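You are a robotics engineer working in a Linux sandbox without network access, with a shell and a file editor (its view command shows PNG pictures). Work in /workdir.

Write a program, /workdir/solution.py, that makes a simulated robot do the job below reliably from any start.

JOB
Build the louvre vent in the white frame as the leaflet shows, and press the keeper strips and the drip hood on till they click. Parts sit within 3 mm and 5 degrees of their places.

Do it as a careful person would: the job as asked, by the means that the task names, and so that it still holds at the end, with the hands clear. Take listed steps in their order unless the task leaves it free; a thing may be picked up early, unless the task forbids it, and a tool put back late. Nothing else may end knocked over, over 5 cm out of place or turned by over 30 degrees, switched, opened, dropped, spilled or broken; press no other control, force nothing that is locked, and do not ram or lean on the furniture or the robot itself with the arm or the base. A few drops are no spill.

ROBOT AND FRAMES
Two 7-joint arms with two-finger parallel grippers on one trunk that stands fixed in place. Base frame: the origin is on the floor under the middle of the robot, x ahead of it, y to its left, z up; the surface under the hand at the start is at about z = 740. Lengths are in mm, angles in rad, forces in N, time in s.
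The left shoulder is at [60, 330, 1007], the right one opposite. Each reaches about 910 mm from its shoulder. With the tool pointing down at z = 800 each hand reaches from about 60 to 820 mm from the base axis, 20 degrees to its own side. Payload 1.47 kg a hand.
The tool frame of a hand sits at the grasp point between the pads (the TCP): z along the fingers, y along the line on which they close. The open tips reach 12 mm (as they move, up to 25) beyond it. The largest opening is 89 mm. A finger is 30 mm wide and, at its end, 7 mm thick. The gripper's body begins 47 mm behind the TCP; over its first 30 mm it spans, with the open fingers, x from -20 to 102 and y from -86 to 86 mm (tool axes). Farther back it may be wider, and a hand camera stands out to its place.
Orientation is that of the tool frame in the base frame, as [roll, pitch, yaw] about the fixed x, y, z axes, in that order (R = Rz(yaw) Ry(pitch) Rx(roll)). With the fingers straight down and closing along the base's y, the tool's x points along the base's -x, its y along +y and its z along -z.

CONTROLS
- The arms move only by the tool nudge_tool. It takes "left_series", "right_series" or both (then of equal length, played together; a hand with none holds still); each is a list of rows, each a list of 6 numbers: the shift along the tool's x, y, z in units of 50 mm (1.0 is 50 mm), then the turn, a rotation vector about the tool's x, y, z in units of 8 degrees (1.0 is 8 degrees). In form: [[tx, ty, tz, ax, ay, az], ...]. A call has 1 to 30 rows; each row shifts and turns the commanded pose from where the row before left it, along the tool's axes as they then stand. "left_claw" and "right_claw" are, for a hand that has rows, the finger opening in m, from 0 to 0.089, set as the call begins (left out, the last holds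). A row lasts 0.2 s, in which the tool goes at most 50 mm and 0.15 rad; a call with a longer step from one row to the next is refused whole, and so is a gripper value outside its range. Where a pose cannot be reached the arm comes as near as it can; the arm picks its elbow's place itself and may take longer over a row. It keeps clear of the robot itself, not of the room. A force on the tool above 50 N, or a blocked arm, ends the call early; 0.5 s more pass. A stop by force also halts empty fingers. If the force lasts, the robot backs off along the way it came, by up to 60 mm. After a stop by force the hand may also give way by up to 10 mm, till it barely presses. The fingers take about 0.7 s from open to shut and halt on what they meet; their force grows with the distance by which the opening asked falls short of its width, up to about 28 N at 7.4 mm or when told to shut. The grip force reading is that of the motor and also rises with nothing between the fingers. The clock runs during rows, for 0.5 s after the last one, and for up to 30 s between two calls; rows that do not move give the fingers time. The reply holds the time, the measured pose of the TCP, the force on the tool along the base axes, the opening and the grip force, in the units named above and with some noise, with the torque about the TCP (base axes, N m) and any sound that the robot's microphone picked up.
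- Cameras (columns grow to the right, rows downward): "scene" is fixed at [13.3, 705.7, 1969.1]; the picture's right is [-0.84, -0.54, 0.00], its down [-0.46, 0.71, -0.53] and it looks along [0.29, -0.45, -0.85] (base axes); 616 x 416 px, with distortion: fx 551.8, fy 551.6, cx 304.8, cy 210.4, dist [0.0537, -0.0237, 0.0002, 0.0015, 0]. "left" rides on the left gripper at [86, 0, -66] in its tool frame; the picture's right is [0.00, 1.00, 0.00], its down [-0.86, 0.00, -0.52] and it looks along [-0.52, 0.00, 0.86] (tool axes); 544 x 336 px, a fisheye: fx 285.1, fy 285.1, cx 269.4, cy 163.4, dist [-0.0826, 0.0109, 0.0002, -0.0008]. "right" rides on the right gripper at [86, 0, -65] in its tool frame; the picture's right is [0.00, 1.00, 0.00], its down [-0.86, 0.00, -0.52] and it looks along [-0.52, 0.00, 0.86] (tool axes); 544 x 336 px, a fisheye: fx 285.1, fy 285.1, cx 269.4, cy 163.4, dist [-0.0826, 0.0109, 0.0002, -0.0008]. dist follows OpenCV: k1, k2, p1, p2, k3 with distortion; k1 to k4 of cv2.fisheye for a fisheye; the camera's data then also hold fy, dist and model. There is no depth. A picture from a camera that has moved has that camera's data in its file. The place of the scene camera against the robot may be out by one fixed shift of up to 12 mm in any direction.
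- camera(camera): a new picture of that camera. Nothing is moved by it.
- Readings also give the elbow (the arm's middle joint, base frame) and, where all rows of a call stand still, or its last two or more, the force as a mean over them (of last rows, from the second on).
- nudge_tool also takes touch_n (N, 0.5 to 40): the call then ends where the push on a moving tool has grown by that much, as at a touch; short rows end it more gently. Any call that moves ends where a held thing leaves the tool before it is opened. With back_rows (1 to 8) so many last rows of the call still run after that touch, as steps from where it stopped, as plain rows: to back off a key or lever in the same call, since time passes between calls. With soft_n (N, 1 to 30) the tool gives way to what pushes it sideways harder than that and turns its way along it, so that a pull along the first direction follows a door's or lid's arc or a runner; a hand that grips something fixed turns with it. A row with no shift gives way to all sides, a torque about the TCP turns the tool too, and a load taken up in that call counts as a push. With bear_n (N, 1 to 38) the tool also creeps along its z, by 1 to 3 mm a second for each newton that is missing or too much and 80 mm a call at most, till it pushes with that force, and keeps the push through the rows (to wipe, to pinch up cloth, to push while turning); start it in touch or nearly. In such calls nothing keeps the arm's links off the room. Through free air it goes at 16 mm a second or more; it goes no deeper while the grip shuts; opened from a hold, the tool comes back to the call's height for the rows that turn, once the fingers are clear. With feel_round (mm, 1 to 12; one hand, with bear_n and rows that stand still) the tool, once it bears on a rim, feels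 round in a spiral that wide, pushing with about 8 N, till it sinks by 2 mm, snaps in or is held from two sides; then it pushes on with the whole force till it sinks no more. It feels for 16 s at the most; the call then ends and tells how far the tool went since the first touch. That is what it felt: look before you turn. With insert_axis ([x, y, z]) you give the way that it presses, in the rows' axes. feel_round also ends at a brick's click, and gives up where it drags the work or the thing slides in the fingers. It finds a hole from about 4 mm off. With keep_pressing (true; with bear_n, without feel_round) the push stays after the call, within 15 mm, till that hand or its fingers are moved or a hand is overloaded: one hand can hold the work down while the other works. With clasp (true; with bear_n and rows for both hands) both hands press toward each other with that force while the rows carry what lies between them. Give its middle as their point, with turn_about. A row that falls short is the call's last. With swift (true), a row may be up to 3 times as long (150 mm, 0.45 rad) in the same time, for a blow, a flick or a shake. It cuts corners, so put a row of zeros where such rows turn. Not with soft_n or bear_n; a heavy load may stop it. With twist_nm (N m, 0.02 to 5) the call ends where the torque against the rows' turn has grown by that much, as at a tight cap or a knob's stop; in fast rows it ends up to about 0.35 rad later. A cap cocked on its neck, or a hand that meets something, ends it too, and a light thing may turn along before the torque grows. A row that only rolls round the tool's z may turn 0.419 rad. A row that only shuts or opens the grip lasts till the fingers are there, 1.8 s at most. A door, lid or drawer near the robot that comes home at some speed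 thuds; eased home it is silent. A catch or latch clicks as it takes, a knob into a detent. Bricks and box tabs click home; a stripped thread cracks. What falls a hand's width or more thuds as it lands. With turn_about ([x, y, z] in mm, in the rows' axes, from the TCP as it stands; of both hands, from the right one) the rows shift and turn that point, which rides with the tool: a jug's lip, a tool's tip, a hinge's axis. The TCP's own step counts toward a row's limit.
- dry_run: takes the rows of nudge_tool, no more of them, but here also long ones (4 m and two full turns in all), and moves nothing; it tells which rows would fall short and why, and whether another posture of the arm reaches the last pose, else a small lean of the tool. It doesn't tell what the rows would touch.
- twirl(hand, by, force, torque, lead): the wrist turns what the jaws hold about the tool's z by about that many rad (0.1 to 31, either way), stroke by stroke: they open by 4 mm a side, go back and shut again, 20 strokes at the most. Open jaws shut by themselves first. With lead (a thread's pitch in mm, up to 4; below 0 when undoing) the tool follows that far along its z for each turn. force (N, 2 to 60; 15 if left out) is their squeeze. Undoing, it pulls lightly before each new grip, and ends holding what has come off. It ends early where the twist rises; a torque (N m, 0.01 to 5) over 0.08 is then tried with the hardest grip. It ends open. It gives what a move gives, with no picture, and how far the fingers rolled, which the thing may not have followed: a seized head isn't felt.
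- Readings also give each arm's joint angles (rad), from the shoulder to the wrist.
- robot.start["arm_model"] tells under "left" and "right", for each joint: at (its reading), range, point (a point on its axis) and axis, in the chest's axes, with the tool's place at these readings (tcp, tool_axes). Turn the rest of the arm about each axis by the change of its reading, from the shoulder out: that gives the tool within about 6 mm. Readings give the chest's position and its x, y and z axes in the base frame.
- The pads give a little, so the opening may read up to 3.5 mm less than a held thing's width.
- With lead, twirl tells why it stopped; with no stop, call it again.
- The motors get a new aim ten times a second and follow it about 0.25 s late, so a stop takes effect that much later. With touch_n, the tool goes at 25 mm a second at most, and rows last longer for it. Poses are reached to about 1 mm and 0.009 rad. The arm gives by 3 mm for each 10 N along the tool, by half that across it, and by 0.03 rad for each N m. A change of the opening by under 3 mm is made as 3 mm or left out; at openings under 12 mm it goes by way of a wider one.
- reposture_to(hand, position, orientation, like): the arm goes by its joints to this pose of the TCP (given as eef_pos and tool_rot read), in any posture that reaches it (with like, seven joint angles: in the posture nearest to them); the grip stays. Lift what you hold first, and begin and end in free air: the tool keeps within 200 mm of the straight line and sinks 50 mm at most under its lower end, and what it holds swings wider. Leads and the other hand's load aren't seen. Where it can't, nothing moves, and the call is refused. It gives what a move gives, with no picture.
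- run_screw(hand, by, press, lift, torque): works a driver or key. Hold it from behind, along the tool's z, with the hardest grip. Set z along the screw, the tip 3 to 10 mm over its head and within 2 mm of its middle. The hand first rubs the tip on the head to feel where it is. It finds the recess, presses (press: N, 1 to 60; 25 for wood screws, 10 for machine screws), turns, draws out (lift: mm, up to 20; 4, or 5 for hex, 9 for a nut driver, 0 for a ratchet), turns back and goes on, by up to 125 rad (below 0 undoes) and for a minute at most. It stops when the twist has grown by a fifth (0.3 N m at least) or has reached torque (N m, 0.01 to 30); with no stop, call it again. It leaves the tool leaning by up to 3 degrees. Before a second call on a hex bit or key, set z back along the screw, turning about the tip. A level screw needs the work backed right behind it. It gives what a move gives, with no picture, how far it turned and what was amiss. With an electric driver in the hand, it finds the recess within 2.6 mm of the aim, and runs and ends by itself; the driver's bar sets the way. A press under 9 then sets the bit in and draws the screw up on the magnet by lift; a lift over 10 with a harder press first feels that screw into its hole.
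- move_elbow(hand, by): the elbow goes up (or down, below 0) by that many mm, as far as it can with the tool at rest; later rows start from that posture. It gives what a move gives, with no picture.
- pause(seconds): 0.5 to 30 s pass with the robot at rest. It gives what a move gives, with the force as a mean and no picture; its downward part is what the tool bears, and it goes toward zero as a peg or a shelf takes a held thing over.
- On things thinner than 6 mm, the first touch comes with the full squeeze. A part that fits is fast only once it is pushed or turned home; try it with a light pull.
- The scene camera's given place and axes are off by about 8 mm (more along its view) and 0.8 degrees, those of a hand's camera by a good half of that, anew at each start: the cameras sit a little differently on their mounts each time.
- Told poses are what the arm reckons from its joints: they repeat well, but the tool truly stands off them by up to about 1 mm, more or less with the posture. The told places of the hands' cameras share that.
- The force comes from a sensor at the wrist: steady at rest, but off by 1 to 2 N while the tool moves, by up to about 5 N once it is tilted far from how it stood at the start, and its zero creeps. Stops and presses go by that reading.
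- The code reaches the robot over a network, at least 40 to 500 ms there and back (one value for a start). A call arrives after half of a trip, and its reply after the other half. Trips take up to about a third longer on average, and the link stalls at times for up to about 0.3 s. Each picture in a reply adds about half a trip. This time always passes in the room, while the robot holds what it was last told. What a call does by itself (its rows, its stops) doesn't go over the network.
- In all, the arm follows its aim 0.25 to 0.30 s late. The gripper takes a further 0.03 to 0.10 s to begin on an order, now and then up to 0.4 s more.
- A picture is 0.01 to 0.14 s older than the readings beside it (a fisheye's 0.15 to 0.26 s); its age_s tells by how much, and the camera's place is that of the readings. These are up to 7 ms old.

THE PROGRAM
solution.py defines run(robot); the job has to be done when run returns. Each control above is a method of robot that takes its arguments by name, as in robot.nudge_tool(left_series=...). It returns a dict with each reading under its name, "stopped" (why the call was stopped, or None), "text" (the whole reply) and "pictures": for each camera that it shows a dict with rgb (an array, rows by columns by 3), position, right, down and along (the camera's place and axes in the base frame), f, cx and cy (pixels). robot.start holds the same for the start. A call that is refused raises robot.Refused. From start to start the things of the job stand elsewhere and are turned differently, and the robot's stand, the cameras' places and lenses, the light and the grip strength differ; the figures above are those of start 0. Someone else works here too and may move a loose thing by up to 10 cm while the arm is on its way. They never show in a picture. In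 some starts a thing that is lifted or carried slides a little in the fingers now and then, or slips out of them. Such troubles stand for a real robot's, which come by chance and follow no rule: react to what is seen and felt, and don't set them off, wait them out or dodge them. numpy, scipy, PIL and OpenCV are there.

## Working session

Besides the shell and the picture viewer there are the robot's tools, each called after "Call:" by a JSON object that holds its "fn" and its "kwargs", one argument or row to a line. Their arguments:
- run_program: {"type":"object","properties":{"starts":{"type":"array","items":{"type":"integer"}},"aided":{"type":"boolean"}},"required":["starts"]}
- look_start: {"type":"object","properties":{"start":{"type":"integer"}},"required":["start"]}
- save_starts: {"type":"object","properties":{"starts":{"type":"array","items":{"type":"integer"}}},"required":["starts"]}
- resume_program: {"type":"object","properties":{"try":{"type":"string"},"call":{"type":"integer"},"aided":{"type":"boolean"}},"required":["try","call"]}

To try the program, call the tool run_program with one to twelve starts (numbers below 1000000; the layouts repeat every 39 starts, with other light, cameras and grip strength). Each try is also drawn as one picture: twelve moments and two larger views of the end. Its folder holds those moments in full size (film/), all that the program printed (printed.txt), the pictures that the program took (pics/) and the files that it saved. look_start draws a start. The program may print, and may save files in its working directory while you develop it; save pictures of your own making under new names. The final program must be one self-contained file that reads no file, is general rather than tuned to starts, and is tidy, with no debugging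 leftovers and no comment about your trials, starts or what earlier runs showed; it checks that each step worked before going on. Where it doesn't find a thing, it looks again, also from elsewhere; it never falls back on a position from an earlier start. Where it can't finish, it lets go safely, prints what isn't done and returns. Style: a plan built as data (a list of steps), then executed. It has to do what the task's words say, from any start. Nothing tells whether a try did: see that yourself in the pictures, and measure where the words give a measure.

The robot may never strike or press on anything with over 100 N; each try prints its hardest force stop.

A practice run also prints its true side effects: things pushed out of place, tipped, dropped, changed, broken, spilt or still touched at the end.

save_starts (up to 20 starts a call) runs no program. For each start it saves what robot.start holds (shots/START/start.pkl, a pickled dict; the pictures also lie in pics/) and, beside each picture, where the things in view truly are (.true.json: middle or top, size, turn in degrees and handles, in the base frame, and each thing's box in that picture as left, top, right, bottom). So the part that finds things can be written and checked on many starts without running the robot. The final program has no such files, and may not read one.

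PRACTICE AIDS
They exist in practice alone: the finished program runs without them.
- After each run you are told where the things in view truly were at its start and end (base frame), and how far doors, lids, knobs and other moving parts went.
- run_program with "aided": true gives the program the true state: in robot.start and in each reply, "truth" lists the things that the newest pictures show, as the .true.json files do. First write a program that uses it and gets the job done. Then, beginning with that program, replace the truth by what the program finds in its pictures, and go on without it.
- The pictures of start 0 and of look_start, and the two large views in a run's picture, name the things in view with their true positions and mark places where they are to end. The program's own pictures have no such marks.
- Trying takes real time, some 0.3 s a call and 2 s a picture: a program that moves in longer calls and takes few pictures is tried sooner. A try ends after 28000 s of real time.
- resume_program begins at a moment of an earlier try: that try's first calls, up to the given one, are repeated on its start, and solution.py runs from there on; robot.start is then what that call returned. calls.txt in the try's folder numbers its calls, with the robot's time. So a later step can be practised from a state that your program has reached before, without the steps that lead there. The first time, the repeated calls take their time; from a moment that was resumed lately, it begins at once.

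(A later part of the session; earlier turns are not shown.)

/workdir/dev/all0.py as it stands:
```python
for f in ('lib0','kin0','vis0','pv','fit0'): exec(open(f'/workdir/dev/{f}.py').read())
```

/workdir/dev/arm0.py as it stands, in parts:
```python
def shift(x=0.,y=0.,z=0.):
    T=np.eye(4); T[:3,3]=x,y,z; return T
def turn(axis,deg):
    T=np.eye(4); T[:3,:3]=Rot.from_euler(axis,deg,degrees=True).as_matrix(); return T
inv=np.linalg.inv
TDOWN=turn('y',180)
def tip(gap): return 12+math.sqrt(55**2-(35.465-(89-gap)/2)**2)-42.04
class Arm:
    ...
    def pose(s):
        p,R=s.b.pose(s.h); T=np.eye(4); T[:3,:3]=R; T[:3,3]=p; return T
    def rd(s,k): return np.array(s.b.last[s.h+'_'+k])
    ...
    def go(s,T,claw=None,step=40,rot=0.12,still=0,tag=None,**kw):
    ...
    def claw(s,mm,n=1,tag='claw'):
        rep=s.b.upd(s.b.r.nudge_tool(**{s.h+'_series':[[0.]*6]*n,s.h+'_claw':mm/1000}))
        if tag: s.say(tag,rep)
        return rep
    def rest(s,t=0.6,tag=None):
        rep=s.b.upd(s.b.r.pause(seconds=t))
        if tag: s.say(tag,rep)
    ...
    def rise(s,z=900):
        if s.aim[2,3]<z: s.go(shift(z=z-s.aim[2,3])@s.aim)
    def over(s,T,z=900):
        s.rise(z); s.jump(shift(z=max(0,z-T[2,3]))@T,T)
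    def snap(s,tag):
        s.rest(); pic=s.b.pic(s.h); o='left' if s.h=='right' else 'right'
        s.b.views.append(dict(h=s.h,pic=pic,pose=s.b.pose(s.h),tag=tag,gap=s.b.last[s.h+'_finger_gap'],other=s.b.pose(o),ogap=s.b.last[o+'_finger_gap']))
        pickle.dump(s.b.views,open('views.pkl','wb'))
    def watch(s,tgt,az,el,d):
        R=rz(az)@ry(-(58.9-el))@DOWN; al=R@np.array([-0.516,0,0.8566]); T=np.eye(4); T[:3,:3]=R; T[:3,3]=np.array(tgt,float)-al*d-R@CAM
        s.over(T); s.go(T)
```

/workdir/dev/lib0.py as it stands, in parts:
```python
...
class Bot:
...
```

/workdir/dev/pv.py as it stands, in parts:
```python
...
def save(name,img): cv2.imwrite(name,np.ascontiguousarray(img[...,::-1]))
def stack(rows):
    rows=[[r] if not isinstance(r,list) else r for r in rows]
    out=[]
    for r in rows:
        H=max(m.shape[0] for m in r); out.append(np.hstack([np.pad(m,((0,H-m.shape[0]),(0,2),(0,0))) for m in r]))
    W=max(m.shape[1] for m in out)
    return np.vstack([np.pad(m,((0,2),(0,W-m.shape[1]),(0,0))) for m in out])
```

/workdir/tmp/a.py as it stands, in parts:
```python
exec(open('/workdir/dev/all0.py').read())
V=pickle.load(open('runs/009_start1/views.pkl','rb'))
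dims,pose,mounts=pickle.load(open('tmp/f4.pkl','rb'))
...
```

```bash
cd /workdir; head -14 runs/011_start1/printed.txt; tail -3 runs/011_start1/calls.txt; cat > dev/show.py <<'E'
import sys
exec(open('/workdir/dev/all0.py').read())
V=pickle.load(open(sys.argv[1]+'/views.pkl','rb')); cols=int(sys.argv[2]); idx=[int(a) for a in sys.argv[3:]] or range(len(V))
ims=[]
for i in idx:
    im=np.ascontiguousarray((255*(V[i]['pic']['rgb'][::-1,::-1]/255.)**0.8).astype(np.uint8))
    sc=float(os.environ.get('SC',1))
    if os.environ.get('CROP'):
        x0,y0,x1,y1=map(int,os.environ['CROP'].split(',')); im=im[y0:y1,x0:x1]
    im=cv2.resize(im,None,fx=sc,fy=sc,interpolation=cv2.INTER_CUBIC)
    cv2.putText(im,f"{i} {V[i]['h'][0]} {V[i]['tag']}",(4,14),0,0.5,(255,255,0),1); ims.append(im)
save('/workdir/tmp/a.png',stack([ims[i:i+cols] for i in range(0,len(ims),cols)]))
E
python3 dev/show.py runs/011_start1 3 0 1 2 3 5 6 7 8 9
```

```text
180 180 0.298448646027783
r claw p [ 519.5 -265.   900.1] e [-0.5   0.    0.1  -0.01 -0.03  0.07] F [-0.1 -0.1  0.3] M [ 0.   -0.01 -0.01] g 24.8 0.2  
r pre p [ 520.3 -265.7  782.8] e [ 0.3  -0.7  -0.14  0.04  0.08  0.07] F [-0.2 -0.3  0.7] M [ 0.02 -0.04 -0.01] g 24.8 0.1  
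r down p [ 520.  -265.3  771.2] e [ 0.   -0.3   0.26 -0.01 -0.03  0.07] F [0.  0.2 0.4] M [-0.03  0.   -0.01] g 24.8 0.0  
r claw p [ 519.9 -265.3  771.1] e [-0.1  -0.3   0.16 -0.01 -0.03  0.07] F [0.1 0.1 0.5] M [-0.04  0.03 -0.02] g 4.0 25.9  
r held p [ 519.9 -265.3  771.1] e [-0.1  -0.3   0.16 -0.01 -0.03  0.07] F [0.  0.1 0.4] M [-0.03  0.01 -0.01] g 4.0 26.1  
r up p [ 519.9 -265.4  790.9] e [-0.1  -0.4  -0.04 -0.01 -0.03  0.07] F [ 0.1 -0.1 -0.3] M [ 0.    0.02 -0.01] g 4.0 25.7  
r above p [565.5 135.2 836.5] e [ 0.    0.2   0.56  0.06  0.09 -0.18] F [ 0.3 -0.2  0.2] M [0.03 0.04 0.  ] g 4.0 26.0  
r in p [565.3 135.3 784.1] e [-0.2   0.3   3.16  0.06  0.09 -0.18] F [-0.2 -0.3  1.1] M [-0.09 -0.01 -0.01] g 4.0 25.5 stopped in row 19 (right hand): the force on the tool changed by as mu 
r rest p [565.3 135.3 784.1] e [-0.2   0.3  -0.    0.    0.09 -0.18] F [0.2 0.  0.3] M [-0.03  0.04  0.  ] g 4.0 26.1  
r claw p [565.3 135.3 784.1] e [-0.2   0.3  -0.    0.    0.09 -0.18] F [0.2 0.  0.6] M [-0.02  0.03  0.  ] g 20.0 0.1  
l claw p [531.  -25.8 899.9] e [ 0.    0.2  -0.1   0.09  0.    0.03] F [0.1 0.  0.1] M [0.01 0.01 0.01] g 29.6 0.1  
l pre p [530.7 -25.7 821.6] e [-0.3   0.3  -0.18  0.09  0.11  0.03] F [ 0.1 -0.3 -0.4] M [0.05 0.02 0.01] g 29.6 0.2  
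l down p [531.4 -26.2 799.8] e [ 0.4  -0.2   0.02  0.09  0.    0.03] F [ 0.1 -0.2  0.1] M [0.05 0.02 0.  ] g 29.6 0.2  
84 134.3 s camera
85 135.3 s nudge_tool
86 140.6 s reposture_to
```

View /workdir/tmp/a.png

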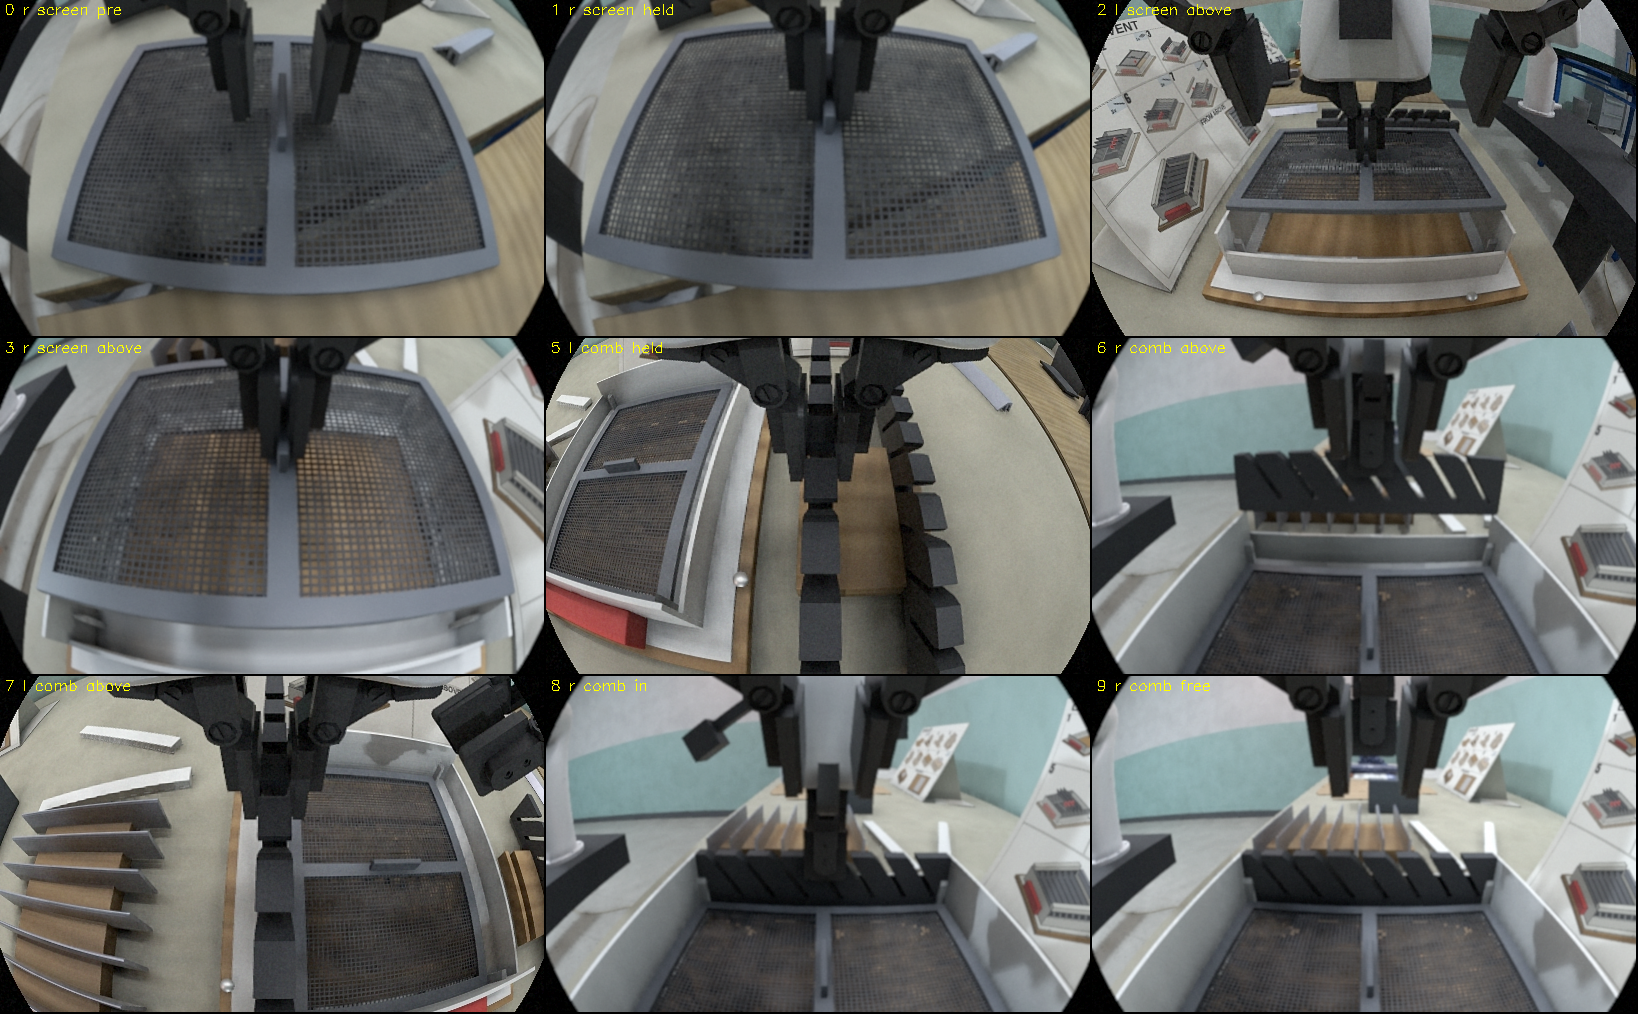

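```bash
cd /workdir; cat > dev/e8.py <<'E'
FR=shift(565.5,135,740)
def slat(L,R,x,k,look=False,dx=0,dy=0):
    G=shift(z=38-14+tip(3))@TDOWN
    A=shift(x,405,745)@turn('z',90)@G
    M=FR@shift(-91.7+27*k+dx,dy,59.9)@turn('y',-35)@turn('z',90)
    L.over(A,880); L.go(shift(z=20)@A,claw=14,still=2); L.go(A,touch_n=4,step=5,tag='down'); L.claw(0,tag=None)
    L.go(shift(z=25)@A,step=10); L.rest(tag='up')
    if look: L.snap('slat held')
    L.over(M@shift(z=8)@G,880); L.go(M@shift(z=8)@G,tag='above')
    if look: R.snap('slat above'); L.snap('slat above')
    L.go(M@shift(z=-50 if k else -30)@G,touch_n=3,step=3,tag='in'); L.rest(tag='rest'); print('  depth',(inv(M)@L.pose@inv(G))[:3,3])
    if look: R.snap('slat in')
    L.claw(10); L.go(L.aim@shift(z=-50))
    if look: R.snap('slat free')
def run(robot):
    b=Bot(robot); L=Arm(b,'left'); R=Arm(b,'right')
    R.watch((590,135,800),90,25,260)
    for i,k in enumerate(range(6,-1,-1)):
        slat(L,R,611-30*i,k,k in (6,0))
    L.over(shift(565,135,930)@TDOWN); L.snap('all')
E
cat dev/lib0.py dev/kin0.py dev/arm0.py dev/e8.py > solution.py
```

```text
(no output)
```

Call:
{"fn": "resume_program", "kwargs": {
  "try": "011_start1",
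  "call": 86
}}

```text
start 1: the program crashed; ended at 141 s after 1 calls; force stops 0; side effects: none; picture: runs/012_start1/film.png
truly, at the start (base frame, mm): insect screen middle [520.0, -265.0, 748.0], turned 67.0 degrees; black slat comb middle [531.0, -26.0, 767.0], turned -90.0 degrees; black slat comb middle [531.0, -78.0, 767.0], turned -90.0 degrees; louvre slat middle [431.0, 405.0, 764.0], turned -90.0 degrees; louvre slat middle [461.0, 405.0, 764.0], turned -90.0 degrees; louvre slat middle [491.0, 405.0, 764.0], turned -90.0 degrees; louvre slat middle [521.0, 405.0, 764.0], turned -90.0 degrees; louvre slat middle [551.0, 405.0, 764.0], turned -90.0 degrees; louvre slat middle [581.0, 405.0, 764.0], turned -90.0 degrees; louvre slat middle [611.0, 405.0, 764.0], turned -90.0 degrees; white keeper strip middle [660.0, 409.0, 746.0], turned 6.0 degrees; white keeper strip middle [767.0, 430.0, 746.0], turned -23.0 degrees; drip hood middle [746.0, -222.0, 747.0], turned 14.0 degrees; label middle [579.0, 665.0, 815.0], turned -90.0 degrees
truly, at the end (base frame, mm): insect screen middle [565.0, 135.0, 761.0], turned 90.0 degrees; black slat comb middle [566.0, 223.0, 777.0], turned -90.0 degrees; black slat comb middle [566.0, 47.0, 777.0], turned -90.0 degrees; louvre slat middle [431.0, 405.0, 764.0], turned -90.0 degrees; louvre slat middle [461.0, 405.0, 764.0], turned -90.0 degrees; louvre slat middle [491.0, 405.0, 764.0], turned -90.0 degrees; louvre slat middle [521.0, 405.0, 764.0], turned -90.0 degrees; louvre slat middle [551.0, 405.0, 764.0], turned -90.0 degrees; louvre slat middle [581.0, 405.0, 764.0], turned -90.0 degrees; louvre slat middle [611.0, 405.0, 764.0], turned -90.0 degrees; white keeper strip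 middle [660.0, 409.0, 746.0], turned 6.0 degrees; white keeper strip middle [767.0, 430.0, 746.0], turned -23.0 degrees; drip hood middle [746.0, -222.0, 747.0], turned 14.0 degrees; leaflet middle [840.0, 54.0, 873.0], turned -89.0 degrees
Traceback (most recent call last):
  File "solution.py", line 207, in run
    R.watch((590,135,800),90,25,260)
    ~~~~~~~^^^^^^^^^^^^^^^^^^^^^^^^^
  File "solution.py", line 190, in watch
    s.over(T); s.go(T)
    ~~~~~~^^^
  File "solution.py", line 183, in over
    s.rise(z); s.jump(shift(z=max(0,z-T[2,3]))@T,T)
               ~~~~~~^^^^^^^^^^^^^^^^^^^^^^^^^^^^^^
  File "solution.py", line 177, in jump
    rep=s.b.upd(s.b.r.reposture_to(hand=s.h,position=[float(v) for v in T[:3,3]],orientation=[float(v) for v in Rot.from_matrix(T[:3,:3]).as_euler('xyz')],like=[float(v) for v in q]))
                ~~~~~~~~~~~~~~~~~~^^^^^^^^^^^^^^^^^^^^^^^^^^^^^^^^^^^^^^^^^^^^^^^^^^^^^^^^^^^^^^^^^^^^^^^^^^^^^^^^^^^^^^^^^^^^^^^^^^^^^^^^^^^^^^^^^^^^^^^^^^^^^^^^^^^^^^^^^^^^^^^^^^^^
Refused: it found no way there; nothing moved
```

```bash
cd /workdir; sed -i 's/^    R.watch((590,135,800),90,25,260)/    L.over(shift(611,405,900)@TDOWN); R.watch((590,135,800),90,25,260)/' dev/e8.py; cat dev/lib0.py dev/kin0.py dev/arm0.py dev/e8.py > solution.py
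```

```text
(no output)
```

Call:
{"fn": "resume_program", "kwargs": {
  "try": "011_start1",
  "call": 86
}}

```text
start 1: the program ran to its end; ended at 340 s after 124 calls; force stops 0; side effects: none; picture: runs/013_start1/film.png
truly, at the start (base frame, mm): insect screen middle [520.0, -265.0, 748.0], turned 67.0 degrees; black slat comb middle [531.0, -26.0, 767.0], turned -90.0 degrees; black slat comb middle [531.0, -78.0, 767.0], turned -90.0 degrees; louvre slat middle [431.0, 405.0, 764.0], turned -90.0 degrees; louvre slat middle [461.0, 405.0, 764.0], turned -90.0 degrees; louvre slat middle [491.0, 405.0, 764.0], turned -90.0 degrees; louvre slat middle [521.0, 405.0, 764.0], turned -90.0 degrees; louvre slat middle [551.0, 405.0, 764.0], turned -90.0 degrees; louvre slat middle [581.0, 405.0, 764.0], turned -90.0 degrees; louvre slat middle [611.0, 405.0, 764.0], turned -90.0 degrees; white keeper strip middle [660.0, 409.0, 746.0], turned 6.0 degrees; white keeper strip middle [767.0, 430.0, 746.0], turned -23.0 degrees; drip hood middle [746.0, -222.0, 747.0], turned 14.0 degrees; label middle [579.0, 665.0, 815.0], turned -90.0 degrees
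truly, at the end (base frame, mm): insect screen middle [565.0, 135.0, 761.0], turned 90.0 degrees; black slat comb middle [567.0, 223.0, 777.0], turned -90.0 degrees; black slat comb middle [567.0, 46.0, 776.0], turned -90.0 degrees; louvre slat middle [489.0, 135.0, 779.0], turned -90.0 degrees; louvre slat middle [462.0, 405.0, 764.0], turned -90.0 degrees; louvre slat middle [543.0, 135.0, 779.0], turned -90.0 degrees; louvre slat middle [570.0, 135.0, 779.0], turned -90.0 degrees; louvre slat middle [589.0, 171.0, 786.0], turned -88.0 degrees; louvre slat middle [624.0, 135.0, 779.0], turned -90.0 degrees; louvre slat middle [651.0, 134.0, 779.0], turned -90.0 degrees; white keeper strip middle [660.0, 409.0, 746.0], turned 6.0 degrees; white keeper strip middle [767.0, 430.0, 746.0], turned -23.0 degrees; drip hood middle [746.0, -222.0, 747.0], turned 14.0 degrees; leaflet middle [840.0, 54.0, 873.0], turned -89.0 degrees
 -0.29 -44.21]
l claw p [552.6 134.9 803.2] e [ 0.2  -0.1  -0.12 -0.17  0.13 -0.01] F [ 1.5 -1.5  0.4] M [0.17 0.26 0.11] g 10.0 0.1  
l down p [490.9 404.9 793.6] e [-0.1  -0.1   0.16 -0.11  0.21 -0.13] F [ 0.6 -0.1  0.4] M [0.02 0.09 0.  ] g 14.0 0.2  
l up p [491.1 404.8 818.2] e [ 0.1  -0.2  -0.24 -0.11  0.21 -0.13] F [ 0.5 -0.2 -0.3] M [0.03 0.08 0.  ] g 2.9 25.2  
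l above p [495.3 135.7 845.8] e [-0.13  0.7  -0.33  0.    0.07 -0.01] F [ 1.2 -1.6  0.1] M [0.2  0.25 0.13] g 2.9 24.7  
l in p [526.3 135.1 804.2] e [-2.39  0.1   5.58 -0.11  0.07 -0.13] F [ 0.8 -1.3  1.1] M [0.09 0.25 0.09] g 2.9 24.3 stopped in row 20 (left hand): the force on the tool changed by as muc 
l rest p [525.3 135.1 804. ] e [ 0.01  0.1   0.51 -0.11  0.02 -0.01] F [ 1.1 -1.2  2.8] M [0.16 0.2  0.17] g 2.9 24.9  
  depth [  0.01  -0.29 -43.65]
l claw p [525.6 135.  802.6] e [ 0.31  0.   -0.89 -0.11  0.02 -0.01] F [ 1.4 -1.4  0.5] M [0.16 0.26 0.11] g 10.0 0.0  
l down p [460.7 404.9 792.9] e [-0.3  -0.1  -0.54 -0.   -0.02 -0.18] F [1.  0.1 0.3] M [ 0.    0.13 -0.01] g 14.0 0.2  
l up p [460.9 405.4 818.4] e [0. 0. 0. 0. 0. 0.] F [ 0.7 -0.2  0.1] M [0.04 0.11 0.  ] g 0.0 23.1  
l above p [468.2 135.5 846.1] e [-0.23  0.5  -0.03  0.   -0.1   0.27] F [ 1.6 -1.5  0.3] M [0.19 0.27 0.13] g 0.0 22.9  
l in p [501.4 134.6 798.3] e [-0.29 -0.4  -0.32  0.   -0.1   0.22] F [ 1.7 -1.4  0.5] M [0.17 0.29 0.11] g 0.0 22.9  
l rest p [501.2 134.9 798.3] e [-0.49 -0.1  -0.32  0.   -0.1   0.22] F [ 1.7 -1.4  0.7] M [0.17 0.3  0.11] g 0.0 22.7  
  depth [  0.01   0.51 -49.98]
l claw p [501.2 134.9 798.4] e [-0.49 -0.1  -0.22  0.   -0.1   0.22] F [ 1.6 -1.4  0.6] M [0.18 0.29 0.11] g 10.0 0.0  
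l down p [431.3 405.  793.2] e [ 0.3   0.   -0.24 -0.    0.09  0.1 ] F [ 0.7 -0.4  0.6] M [0.07 0.12 0.  ] g 14.0 0.1  
l up p [430.9 404.9 817.9] e [-0.1  -0.1  -0.54 -0.    0.09  0.1 ] F [ 0.7 -0.4 -0.5] M [0.08 0.11 0.  ] g 2.9 24.9  
l above p [441.3 135.4 845.9] e [-0.13  0.4  -0.23  0.    0.3  -0.18] F [ 2.1 -1.3 -0.2] M [0.17 0.34 0.11] g 2.9 25.4  
l in p [459.2 134.9 821.3] e [-4.02 -0.1   6.29  0.    0.3  -0.18] F [ 0.5 -1.3  2.1] M [0.23 0.33 0.14] g 2.9 25.2 stopped in row 13 (left hand): the force on the tool changed by as muc 
l rest p [459.2 134.9 821.3] e [ 0.26 -0.1   0.18  0.    0.3  -0.18] F [ 1.2 -1.4  1. ] M [0.22 0.33 0.13] g 2.9 25.4  
  depth [ -0.19  -0.06 -22.54]
l claw p [459.6 135.  822.5] e [ 0.66  0.    1.38 -0.11 -0.1  -0.18] F [ 2.6 -2.2  3.3] M [0.19 0.28 0.15] g 9.6 0.0
```

```bash
cd /workdir; cut -c1-190 runs/013_start1/printed.txt | head -36; python3 dev/show.py runs/013_start1 3 0 1 2 3 4 7 8 9 10
```

```text
l down p [610.7 404.9 793.2] e [-0.3  -0.1  -0.24  0.17  0.09 -0.01] F [0.6 0.  0. ] M [ 0.    0.08 -0.01] g 13.7 0.1  
l up p [610.9 404.9 818. ] e [-0.1  -0.1  -0.44  0.17  0.09 -0.01] F [ 0.5  0.  -0.7] M [ 0.01  0.07 -0.01] g 2.9 25.1  
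l above p [603.4 135.2 846.1] e [-0.03  0.2  -0.03 -0.11 -0.1   0.22] F [ 1.4 -1.5 -0.1] M [0.19 0.26 0.12] g 2.9 24.7  
l in p [618.  134.6 826.1] e [-18.69  -0.4   27.48  -0.52  -0.1   -0.18] F [ 1.2 -0.7  0.2] M [0.06 0.29 0.07] g 2.9 24.8 stopped in row 11 (left hand): the force on the tool changed by as m
l rest p [618.  134.9 826.2] e [ 0.37 -0.1   0.36  0.    0.02 -0.3 ] F [ 1.4 -0.1  0.5] M [0.01 0.28 0.05] g 2.9 25.4  
  depth [ -0.24  -0.49 -16.69]
l claw p [617.5 134.9 825.9] e [-0.13 -0.1   0.06 -0.29  0.02  0.1 ] F [1.  0.3 0.9] M [-0.01  0.24 -0.01] g 10.0 0.0  
l down p [580.6 405.1 793.6] e [-0.4   0.1   0.16 -0.17 -0.09 -0.13] F [ 0.6 -0.3  0.4] M [0.06 0.1  0.  ] g 14.0 0.1  
l up p [580.7 405.4 817.9] e [-0.3   0.4  -0.54 -0.23 -0.09 -0.07] F [ 0.5 -0.2 -0.6] M [ 0.02  0.09 -0.01] g 2.9 25.0  
l above p [576.  135.4 845.7] e [-0.43  0.4  -0.43 -0.17  0.07  0.22] F [ 1.1 -1.6 -0.5] M [0.17 0.22 0.12] g 2.9 25.1  
l in p [607.  134.8 803.9] e [-2.69 -0.2   5.28 -0.11  0.02  0.1 ] F [ 0.7 -1.3  0.5] M [0.19 0.24 0.06] g 2.9 25.0 stopped in row 20 (left hand): the force on the tool changed by as muc 
l rest p [606.3 135.5 804. ] e [-0.03  0.5   0.57 -0.11  0.02  0.22] F [ 1.4 -1.3  0.2] M [0.19 0.24 0.12] g 2.9 24.7  
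  depth [  0.53  -0.29 -43.65]
l claw p [606.5 135.4 803.1] e [ 0.17  0.4  -0.33 -0.11  0.02  0.22] F [ 1.3 -1.5  0.3] M [0.17 0.23 0.12] g 10.0 0.0  
l down p [550.9 404.8 793.7] e [-0.1  -0.2   0.26 -0.   -0.03 -0.01] F [ 0.6 -0.3  0.2] M [0.06 0.07 0.  ] g 14.0 0.1  
l up p [550.6 405.2 818.6] e [-0.4   0.2   0.16 -0.   -0.03 -0.01] F [ 0.7 -0.1 -0.5] M [0.03 0.12 0.  ] g 2.9 24.4  
l above p [549.2 135.3 846.7] e [-0.23  0.3   0.57  0.    0.02 -0.13] F [ 1.1 -1.3 -0.1] M [0.13 0.23 0.11] g 2.9 24.5  
l in p [573.7 135.1 813.1] e [-8.99  0.1  14.48 -0.11  0.02 -0.13] F [ 0.9 -1.3  1.4] M [0.1  0.2  0.12] g 2.9 25.0 stopped in row 16 (left hand): the force on the tool changed by as muc 
l rest p [573.2 135.3 812.8] e [ 0.27  0.3   0.24 -0.23 -0.21 -0.13] F [ 1.9 -1.9  1.8] M [0.05 0.14 0.14] g 2.9 24.9  
  depth [  0.08  -0.53 -32.94]
l claw p [573.3 135.3 811.7] e [ 0.37  0.3  -0.86 -0.06 -0.1  -0.13] F [ 1.4 -1.6  0.4] M [0.18 0.24 0.13] g 10.0 0.0  
l down p [520.6 404.7 792.7] e [-0.4  -0.3  -0.74 -0.23 -0.09 -0.01] F [ 0.5 -0.2  0.4] M [ 0.04  0.09 -0.01] g 14.0 0.1  
l up p [520.7 405.1 817.9] e [-0.3   0.1  -0.54 -0.11 -0.09 -0.01] F [ 0.6 -0.3 -0.4] M [ 0.05  0.09 -0.01] g 2.9 24.7  
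l above p [522.9 134.6 846.8] e [ 0.47 -0.4   0.67 -0.    0.19  0.1 ] F [ 1.4 -1.7 -0.3] M [0.2  0.25 0.13] g 2.9 25.0  
l in p [552.8 134.8 803.6] e [-2.89 -0.2   4.98 -0.17  0.13 -0.01] F [ 1.4 -1.5  1. ] M [0.17 0.22 0.11] g 2.9 24.8 stopped in row 20 (left hand): the force on the tool changed by as muc 
l rest p [552.7 134.8 803.6] e [ 0.3  -0.2   0.28 -0.17  0.13 -0.01] F [ 1.3 -1.5  0.7] M [0.16 0.22 0.11] g 2.9 25.0  
  depth [ -0.32  -0.29 -44.21]
l claw p [552.6 134.9 803.2] e [ 0.2  -0.1  -0.12 -0.17  0.13 -0.01] F [ 1.5 -1.5  0.4] M [0.17 0.26 0.11] g 10.0 0.1  
l down p [490.9 404.9 793.6] e [-0.1  -0.1   0.16 -0.11  0.21 -0.13] F [ 0.6 -0.1  0.4] M [0.02 0.09 0.  ] g 14.0 0.2  
l up p [491.1 404.8 818.2] e [ 0.1  -0.2  -0.24 -0.11  0.21 -0.13] F [ 0.5 -0.2 -0.3] M [0.03 0.08 0.  ] g 2.9 25.2  
l above p [495.3 135.7 845.8] e [-0.13  0.7  -0.33  0.    0.07 -0.01] F [ 1.2 -1.6  0.1] M [0.2  0.25 0.13] g 2.9 24.7  
l in p [526.3 135.1 804.2] e [-2.39  0.1   5.58 -0.11  0.07 -0.13] F [ 0.8 -1.3  1.1] M [0.09 0.25 0.09] g 2.9 24.3 stopped in row 20 (left hand): the force on the tool changed by as muc 
l rest p [525.3 135.1 804. ] e [ 0.01  0.1   0.51 -0.11  0.02 -0.01] F [ 1.1 -1.2  2.8] M [0.16 0.2  0.17] g 2.9 24.9  
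  depth [  0.01  -0.29 -43.65]
l claw p [525.6 135.  802.6] e [ 0.31  0.   -0.89 -0.11  0.02 -0.01] F [ 1.4 -1.4  0.5] M [0.16 0.26 0.11] g 10.0 0.0  
l down p [460.7 404.9 792.9] e [-0.3  -0.1  -0.54 -0.   -0.02 -0.18] F [1.  0.1 0.3] M [ 0.    0.13 -0.01] g 14.0 0.2  
```

View /workdir/tmp/a.png

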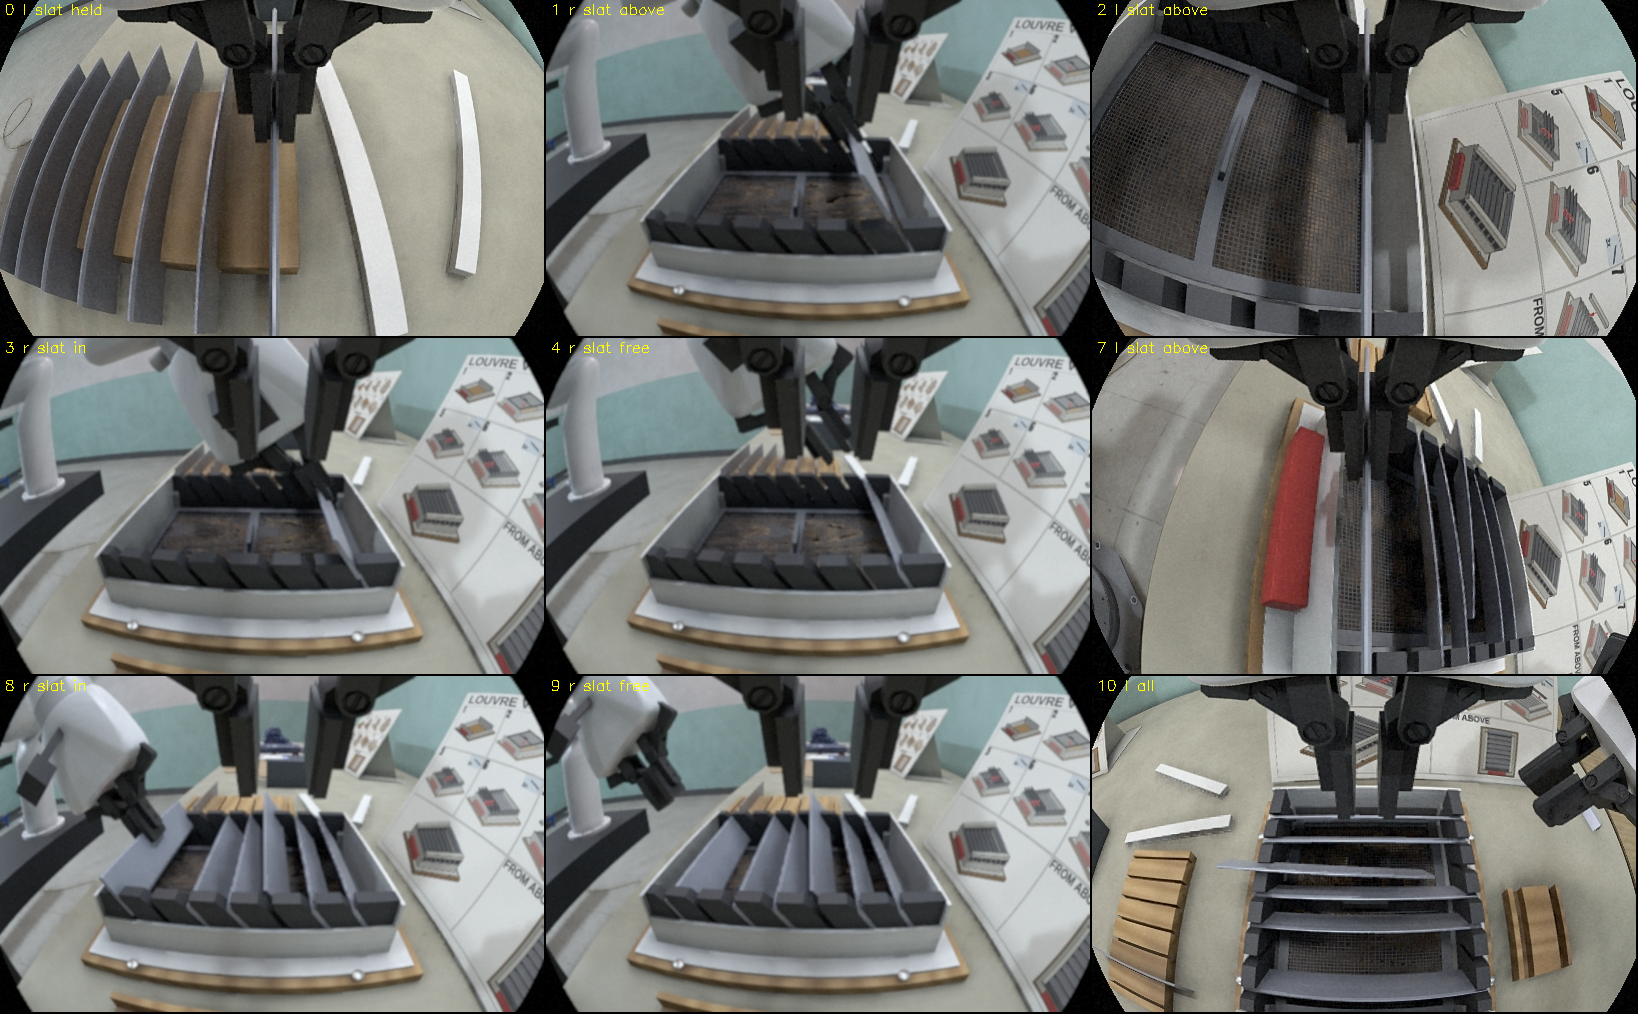

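```bash
cd /workdir; cat > dev/e9.py <<'E'
FR=shift(565.5,135,740)
def press(A,T,z0,n=14):
    for i in range(n):
        rep=A.go(shift(z=-z0-i*1.0)@T,still=2)
        print('   cmd',-z0-i*1.0,'z %.2f'%(A.pose[2,3]-T[2,3]),A.rd('ft_force'),A.rd('torque'),rep['stopped'] or '',rep['text'] if 'click' in rep['text'] else '')
        if A.rd('ft_force')[2]>32: break
def keeper(L,R,x,y,yaw,side):
    G=shift(z=4+tip(19))@TDOWN
    A=shift(x,y,740)@turn('z',yaw+90)@G
    M=FR@shift(0,88.5*side,59.9)@G
    L.over(A,880); L.go(shift(z=20)@A,claw=34,still=2); L.snap('keeper pre'); L.go(A,touch_n=4,step=5,tag='down'); L.claw(0,tag=None)
    L.go(shift(z=25)@A,step=10); L.rest(tag='up'); L.snap('keeper held')
    L.over(M,880); L.go(shift(z=8)@M,tag='above'); R.snap('above'); L.snap('above')
    L.go(shift(z=-12)@M,touch_n=3,step=2,tag='in'); L.rest(tag='rest'); print('  depth',(L.pose-M)[:3,3]); R.snap('touch')
    press(L,M,(M-L.aim)[2,3]); R.snap('pressed')
    L.claw(30); L.rise(); R.snap('free')
def run(robot):
    b=Bot(robot); L=Arm(b,'left'); R=Arm(b,'right')
    L.watch((660+11,409-105,746),96,30,130); L.snap('end')
    L.watch((767-41,430-97,746),67,30,130); L.snap('end2')
    R.watch((565,135,800),90,25,260)
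    keeper(L,R,660,409,6,1)
E
cat dev/lib0.py dev/kin0.py dev/arm0.py dev/e9.py > solution.py
```

```text
(no output)
```

Call:
{"fn": "resume_program", "kwargs": {
  "try": "011_start1",
  "call": 86
}}

```text
start 1: the program ran to its end; ended at 210 s after 53 calls; force stops 0; side effects: none; picture: runs/014_start1/film.png
truly, at the start (base frame, mm): insect screen middle [520.0, -265.0, 748.0], turned 67.0 degrees; black slat comb middle [531.0, -26.0, 767.0], turned -90.0 degrees; black slat comb middle [531.0, -78.0, 767.0], turned -90.0 degrees; louvre slat middle [431.0, 405.0, 764.0], turned -90.0 degrees; louvre slat middle [461.0, 405.0, 764.0], turned -90.0 degrees; louvre slat middle [491.0, 405.0, 764.0], turned -90.0 degrees; louvre slat middle [521.0, 405.0, 764.0], turned -90.0 degrees; louvre slat middle [551.0, 405.0, 764.0], turned -90.0 degrees; louvre slat middle [581.0, 405.0, 764.0], turned -90.0 degrees; louvre slat middle [611.0, 405.0, 764.0], turned -90.0 degrees; white keeper strip middle [660.0, 409.0, 746.0], turned 6.0 degrees; white keeper strip middle [767.0, 430.0, 746.0], turned -23.0 degrees; drip hood middle [746.0, -222.0, 747.0], turned 14.0 degrees; label middle [579.0, 665.0, 815.0], turned -90.0 degrees
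truly, at the end (base frame, mm): insect screen middle [565.0, 135.0, 761.0], turned 90.0 degrees; black slat comb middle [566.0, 223.0, 777.0], turned -90.0 degrees; black slat comb middle [566.0, 47.0, 777.0], turned -90.0 degrees; louvre slat middle [431.0, 405.0, 764.0], turned -90.0 degrees; louvre slat middle [461.0, 405.0, 764.0], turned -90.0 degrees; louvre slat middle [491.0, 405.0, 764.0], turned -90.0 degrees; louvre slat middle [521.0, 405.0, 764.0], turned -90.0 degrees; louvre slat middle [551.0, 405.0, 764.0], turned -90.0 degrees; louvre slat middle [581.0, 405.0, 764.0], turned -90.0 degrees; louvre slat middle [611.0, 405.0, 764.0], turned -90.0 degrees; white keeper strip middle [566.0, 223.0, 803.0], turned -90.0 degrees; white keeper strip middle [767.0, 430.0, 746.0], turned -23.0 degrees; drip hood middle [746.0, -222.0, 747.0], turned 14.0 degrees; leaflet middle [840.0, 54.0, 873.0], turned -89.0 degrees; label middle [579.0, 665.0, 815.0], turned -90.0 degrees
l down p [659.6 409.4 769.3] e [-0.4   0.4   0.34  0.18 -0.07 -0.22] F [ 0.5 -0.2  0.2] M [ 0.03  0.06 -0.01] g 33.5 0.1  
l up p [659.7 408.8 793.7] e [-0.3  -0.2  -0.26  0.18 -0.07 -0.22] F [ 0.6  0.1 -0.6] M [ 0.    0.1  -0.01] g 18.9 28.3  
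l above p [565.4 223.  836.9] e [-0.1  -0.5   0.04  0.03 -0.06 -0.21] F [ 0.5  0.2 -0.2] M [-0.01  0.08 -0.01] g 18.9 27.7  
l in p [565.9 223.1 827.4] e [ 0.4  -0.4  10.54  0.03 -0.06 -0.21] F [ 0.5 -0.1  0.2] M [0.03 0.07 0.  ] g 18.9 28.4 stopped in row 7 (left hand): the force on the tool changed by as much 
l rest p [565.5 223.6 827.5] e [ 0.    0.1   0.1   0.03 -0.17 -0.09] F [ 2.9 -0.5 -0.1] M [-0.01  0.04  0.06] g 18.9 27.6  
  depth [ 0.    0.1  -1.36]
   cmd -1.4580342830305426 z -1.46 [ 2.9 -0.5  0. ] [0.   0.02 0.04]  
   cmd -2.4580342830305426 z -1.56 [ 0.6 -0.5  2.5] [-0.02  0.05  0.01]  
   cmd -3.4580342830305426 z -1.66 [-0.2 -0.1  4.8] [-0.01  0.09  0.  ]  
   cmd -4.458034283030543 z -1.66 [ 0.3 -0.4  6.1] [-0.02  0.07  0.01]  
   cmd -5.458034283030543 z -1.76 [-0.3 -0.2  8. ] [-0.02  0.1   0.  ]  
   cmd -6.458034283030543 z -1.66 [-1.   0.1 10. ] [-0.02  0.12  0.01]  
   cmd -7.458034283030543 z -1.66 [-2.1  0.2 11.9] [0.   0.13 0.  ]  
   cmd -8.458034283030543 z -1.86 [-3.1  0.5 14. ] [0.01 0.15 0.01]  
   cmd -9.458034283030543 z -1.96 [-2.5  0.1 15. ] [0.01 0.14 0.  ]  
   cmd -10.458034283030543 z -2.56 [-4.3  1.1 16.4] [ 0.02  0.2  -0.01]  
   cmd -11.458034283030543 z -2.56 [-5.3  1.4 18.4] [ 0.05  0.22 -0.01]  
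   cmd -12.458034283030543 z -2.56 [-4.1  0.8 19.4] [0.02 0.26 0.  ]  
   cmd -13.458034283030543 z -2.56 [-5.   1.2 21.4] [0.02 0.29 0.01]  
   cmd -14.458034283030543 z -2.56 [-6.1  1.5 23.5] [0.03 0.29 0.  ]  
l claw p [567.5 222.3 826.3] e [ 2.   -1.2  11.9   0.09 -0.29 -0.21] F [0.7 0.  0. ] M [0.02 0.11 0.  ] g 30.0 0.1
```

```bash
cd /workdir; SC=1.0 python3 dev/show.py runs/014_start1 3; cp tmp/a.png tmp/b.png; SC=4 CROP=190,100,370,240 python3 dev/show.py runs/014_start1 2 0 1
```

```text
(no output)
```

View /workdir/tmp/b.png

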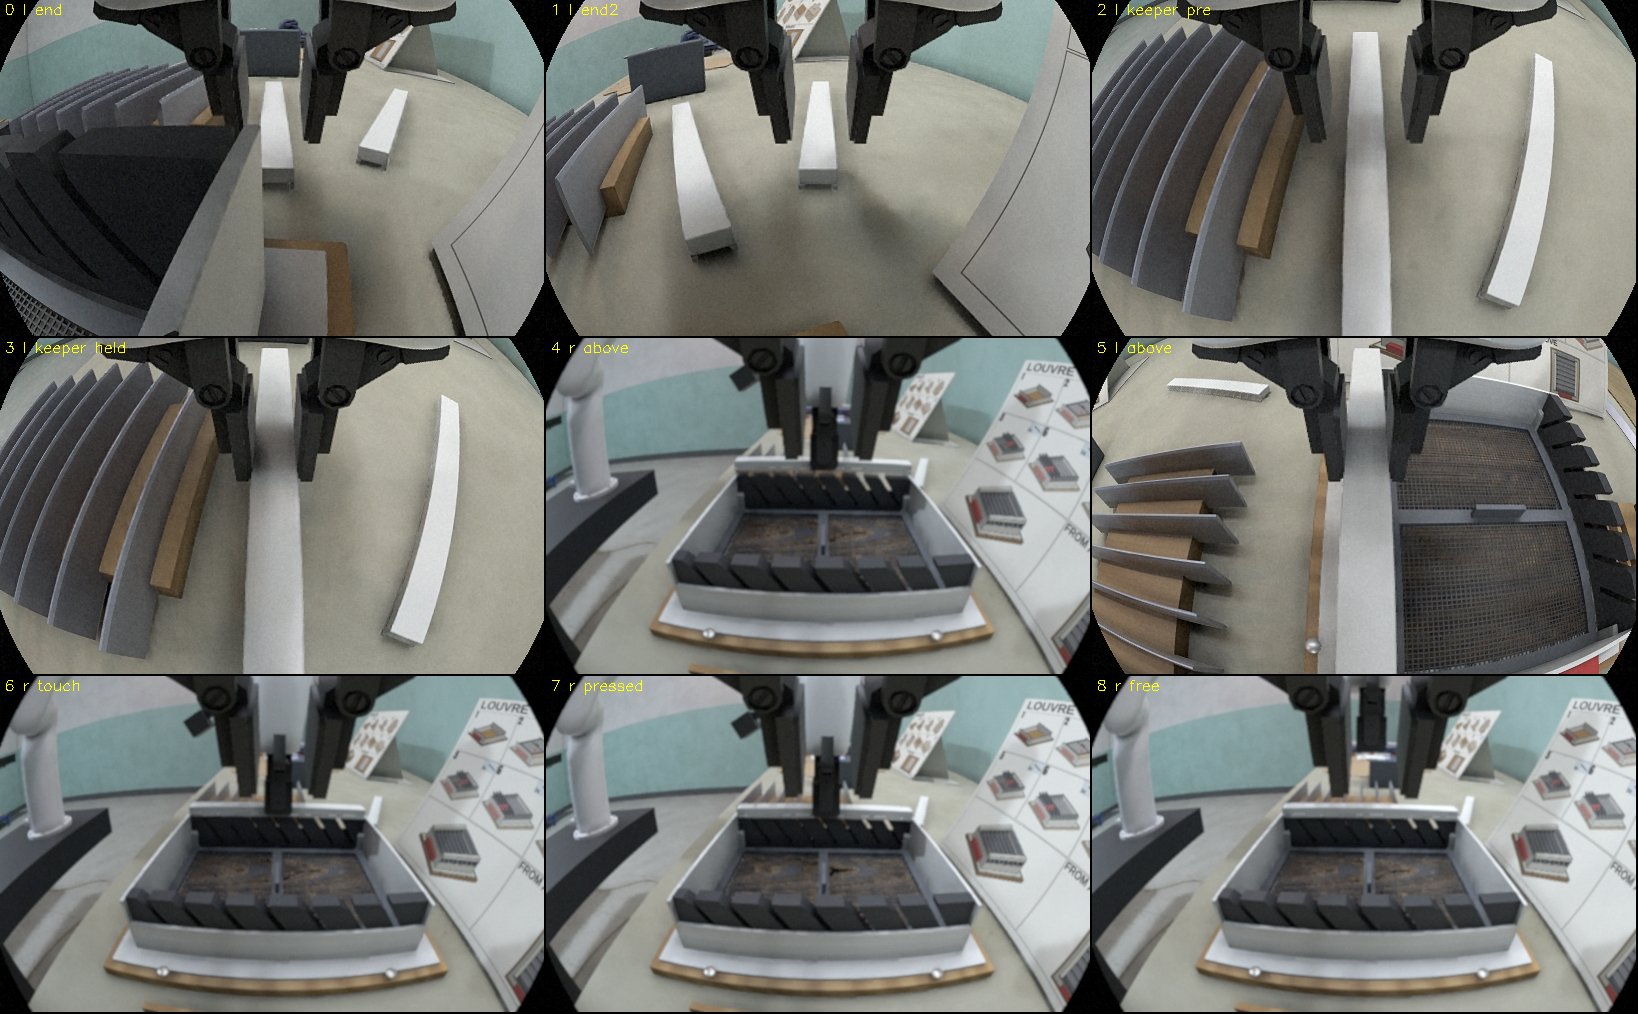

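View /workdir/tmp/a.png

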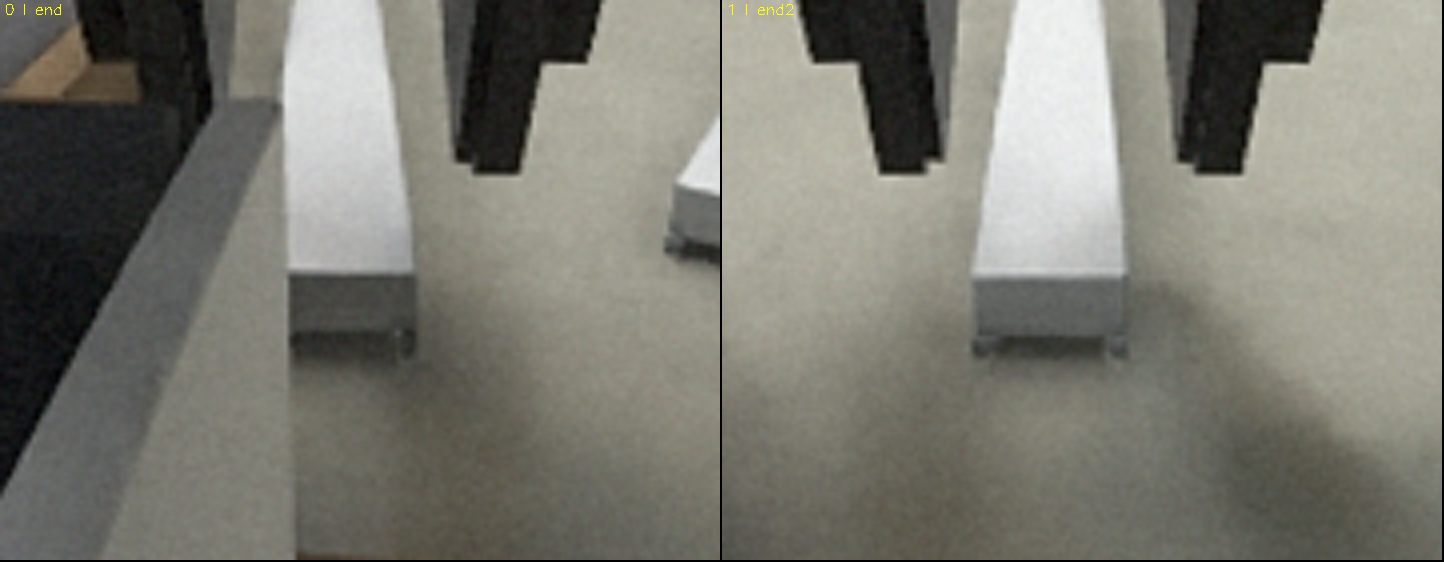

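```bash
cd /workdir; cat > dev/e9.py <<'E'
FR=shift(565.5,135,740)
def extra(rep): return [l for l in rep['text'].split('\n') if not l.startswith(('left_','right_','time_s','chest'))],[k for k in rep if not k.startswith(('left_','right_','time_s','chest')) and k not in ('text','stopped','pictures')]
def press(A,T,z0,n=14):
    for i in range(n):
        rep=A.go(shift(z=-z0-i*2.0)@T,still=2)
        print('   cmd %.1f'%(-z0-i*2.0),'z %.2f'%(A.pose[2,3]-T[2,3]),A.rd('ft_force'),A.rd('torque'),rep['stopped'] or '',extra(rep))
        if A.rd('ft_force')[2]>36: break
def run(robot):
    b=Bot(robot); L=Arm(b,'left'); R=Arm(b,'right')
    for x in (0,80,-80):
        M=FR@shift(x,88.5,59.9+9.3+tip(0))@TDOWN
        L.go(shift(z=15)@M,claw=0,still=3)
        rep=L.go(shift(z=-12)@M,touch_n=3,step=2,tag='in'); print(extra(rep))
        press(L,M,(M-L.aim)[2,3]); R.snap('pressed')
        L.go(shift(z=15)@M)
E
cat dev/lib0.py dev/kin0.py dev/arm0.py dev/e9.py > solution.py; tail -2 runs/014_start1/calls.txt
```

```text
138 209.8 s pause
139 209.9 s camera
```

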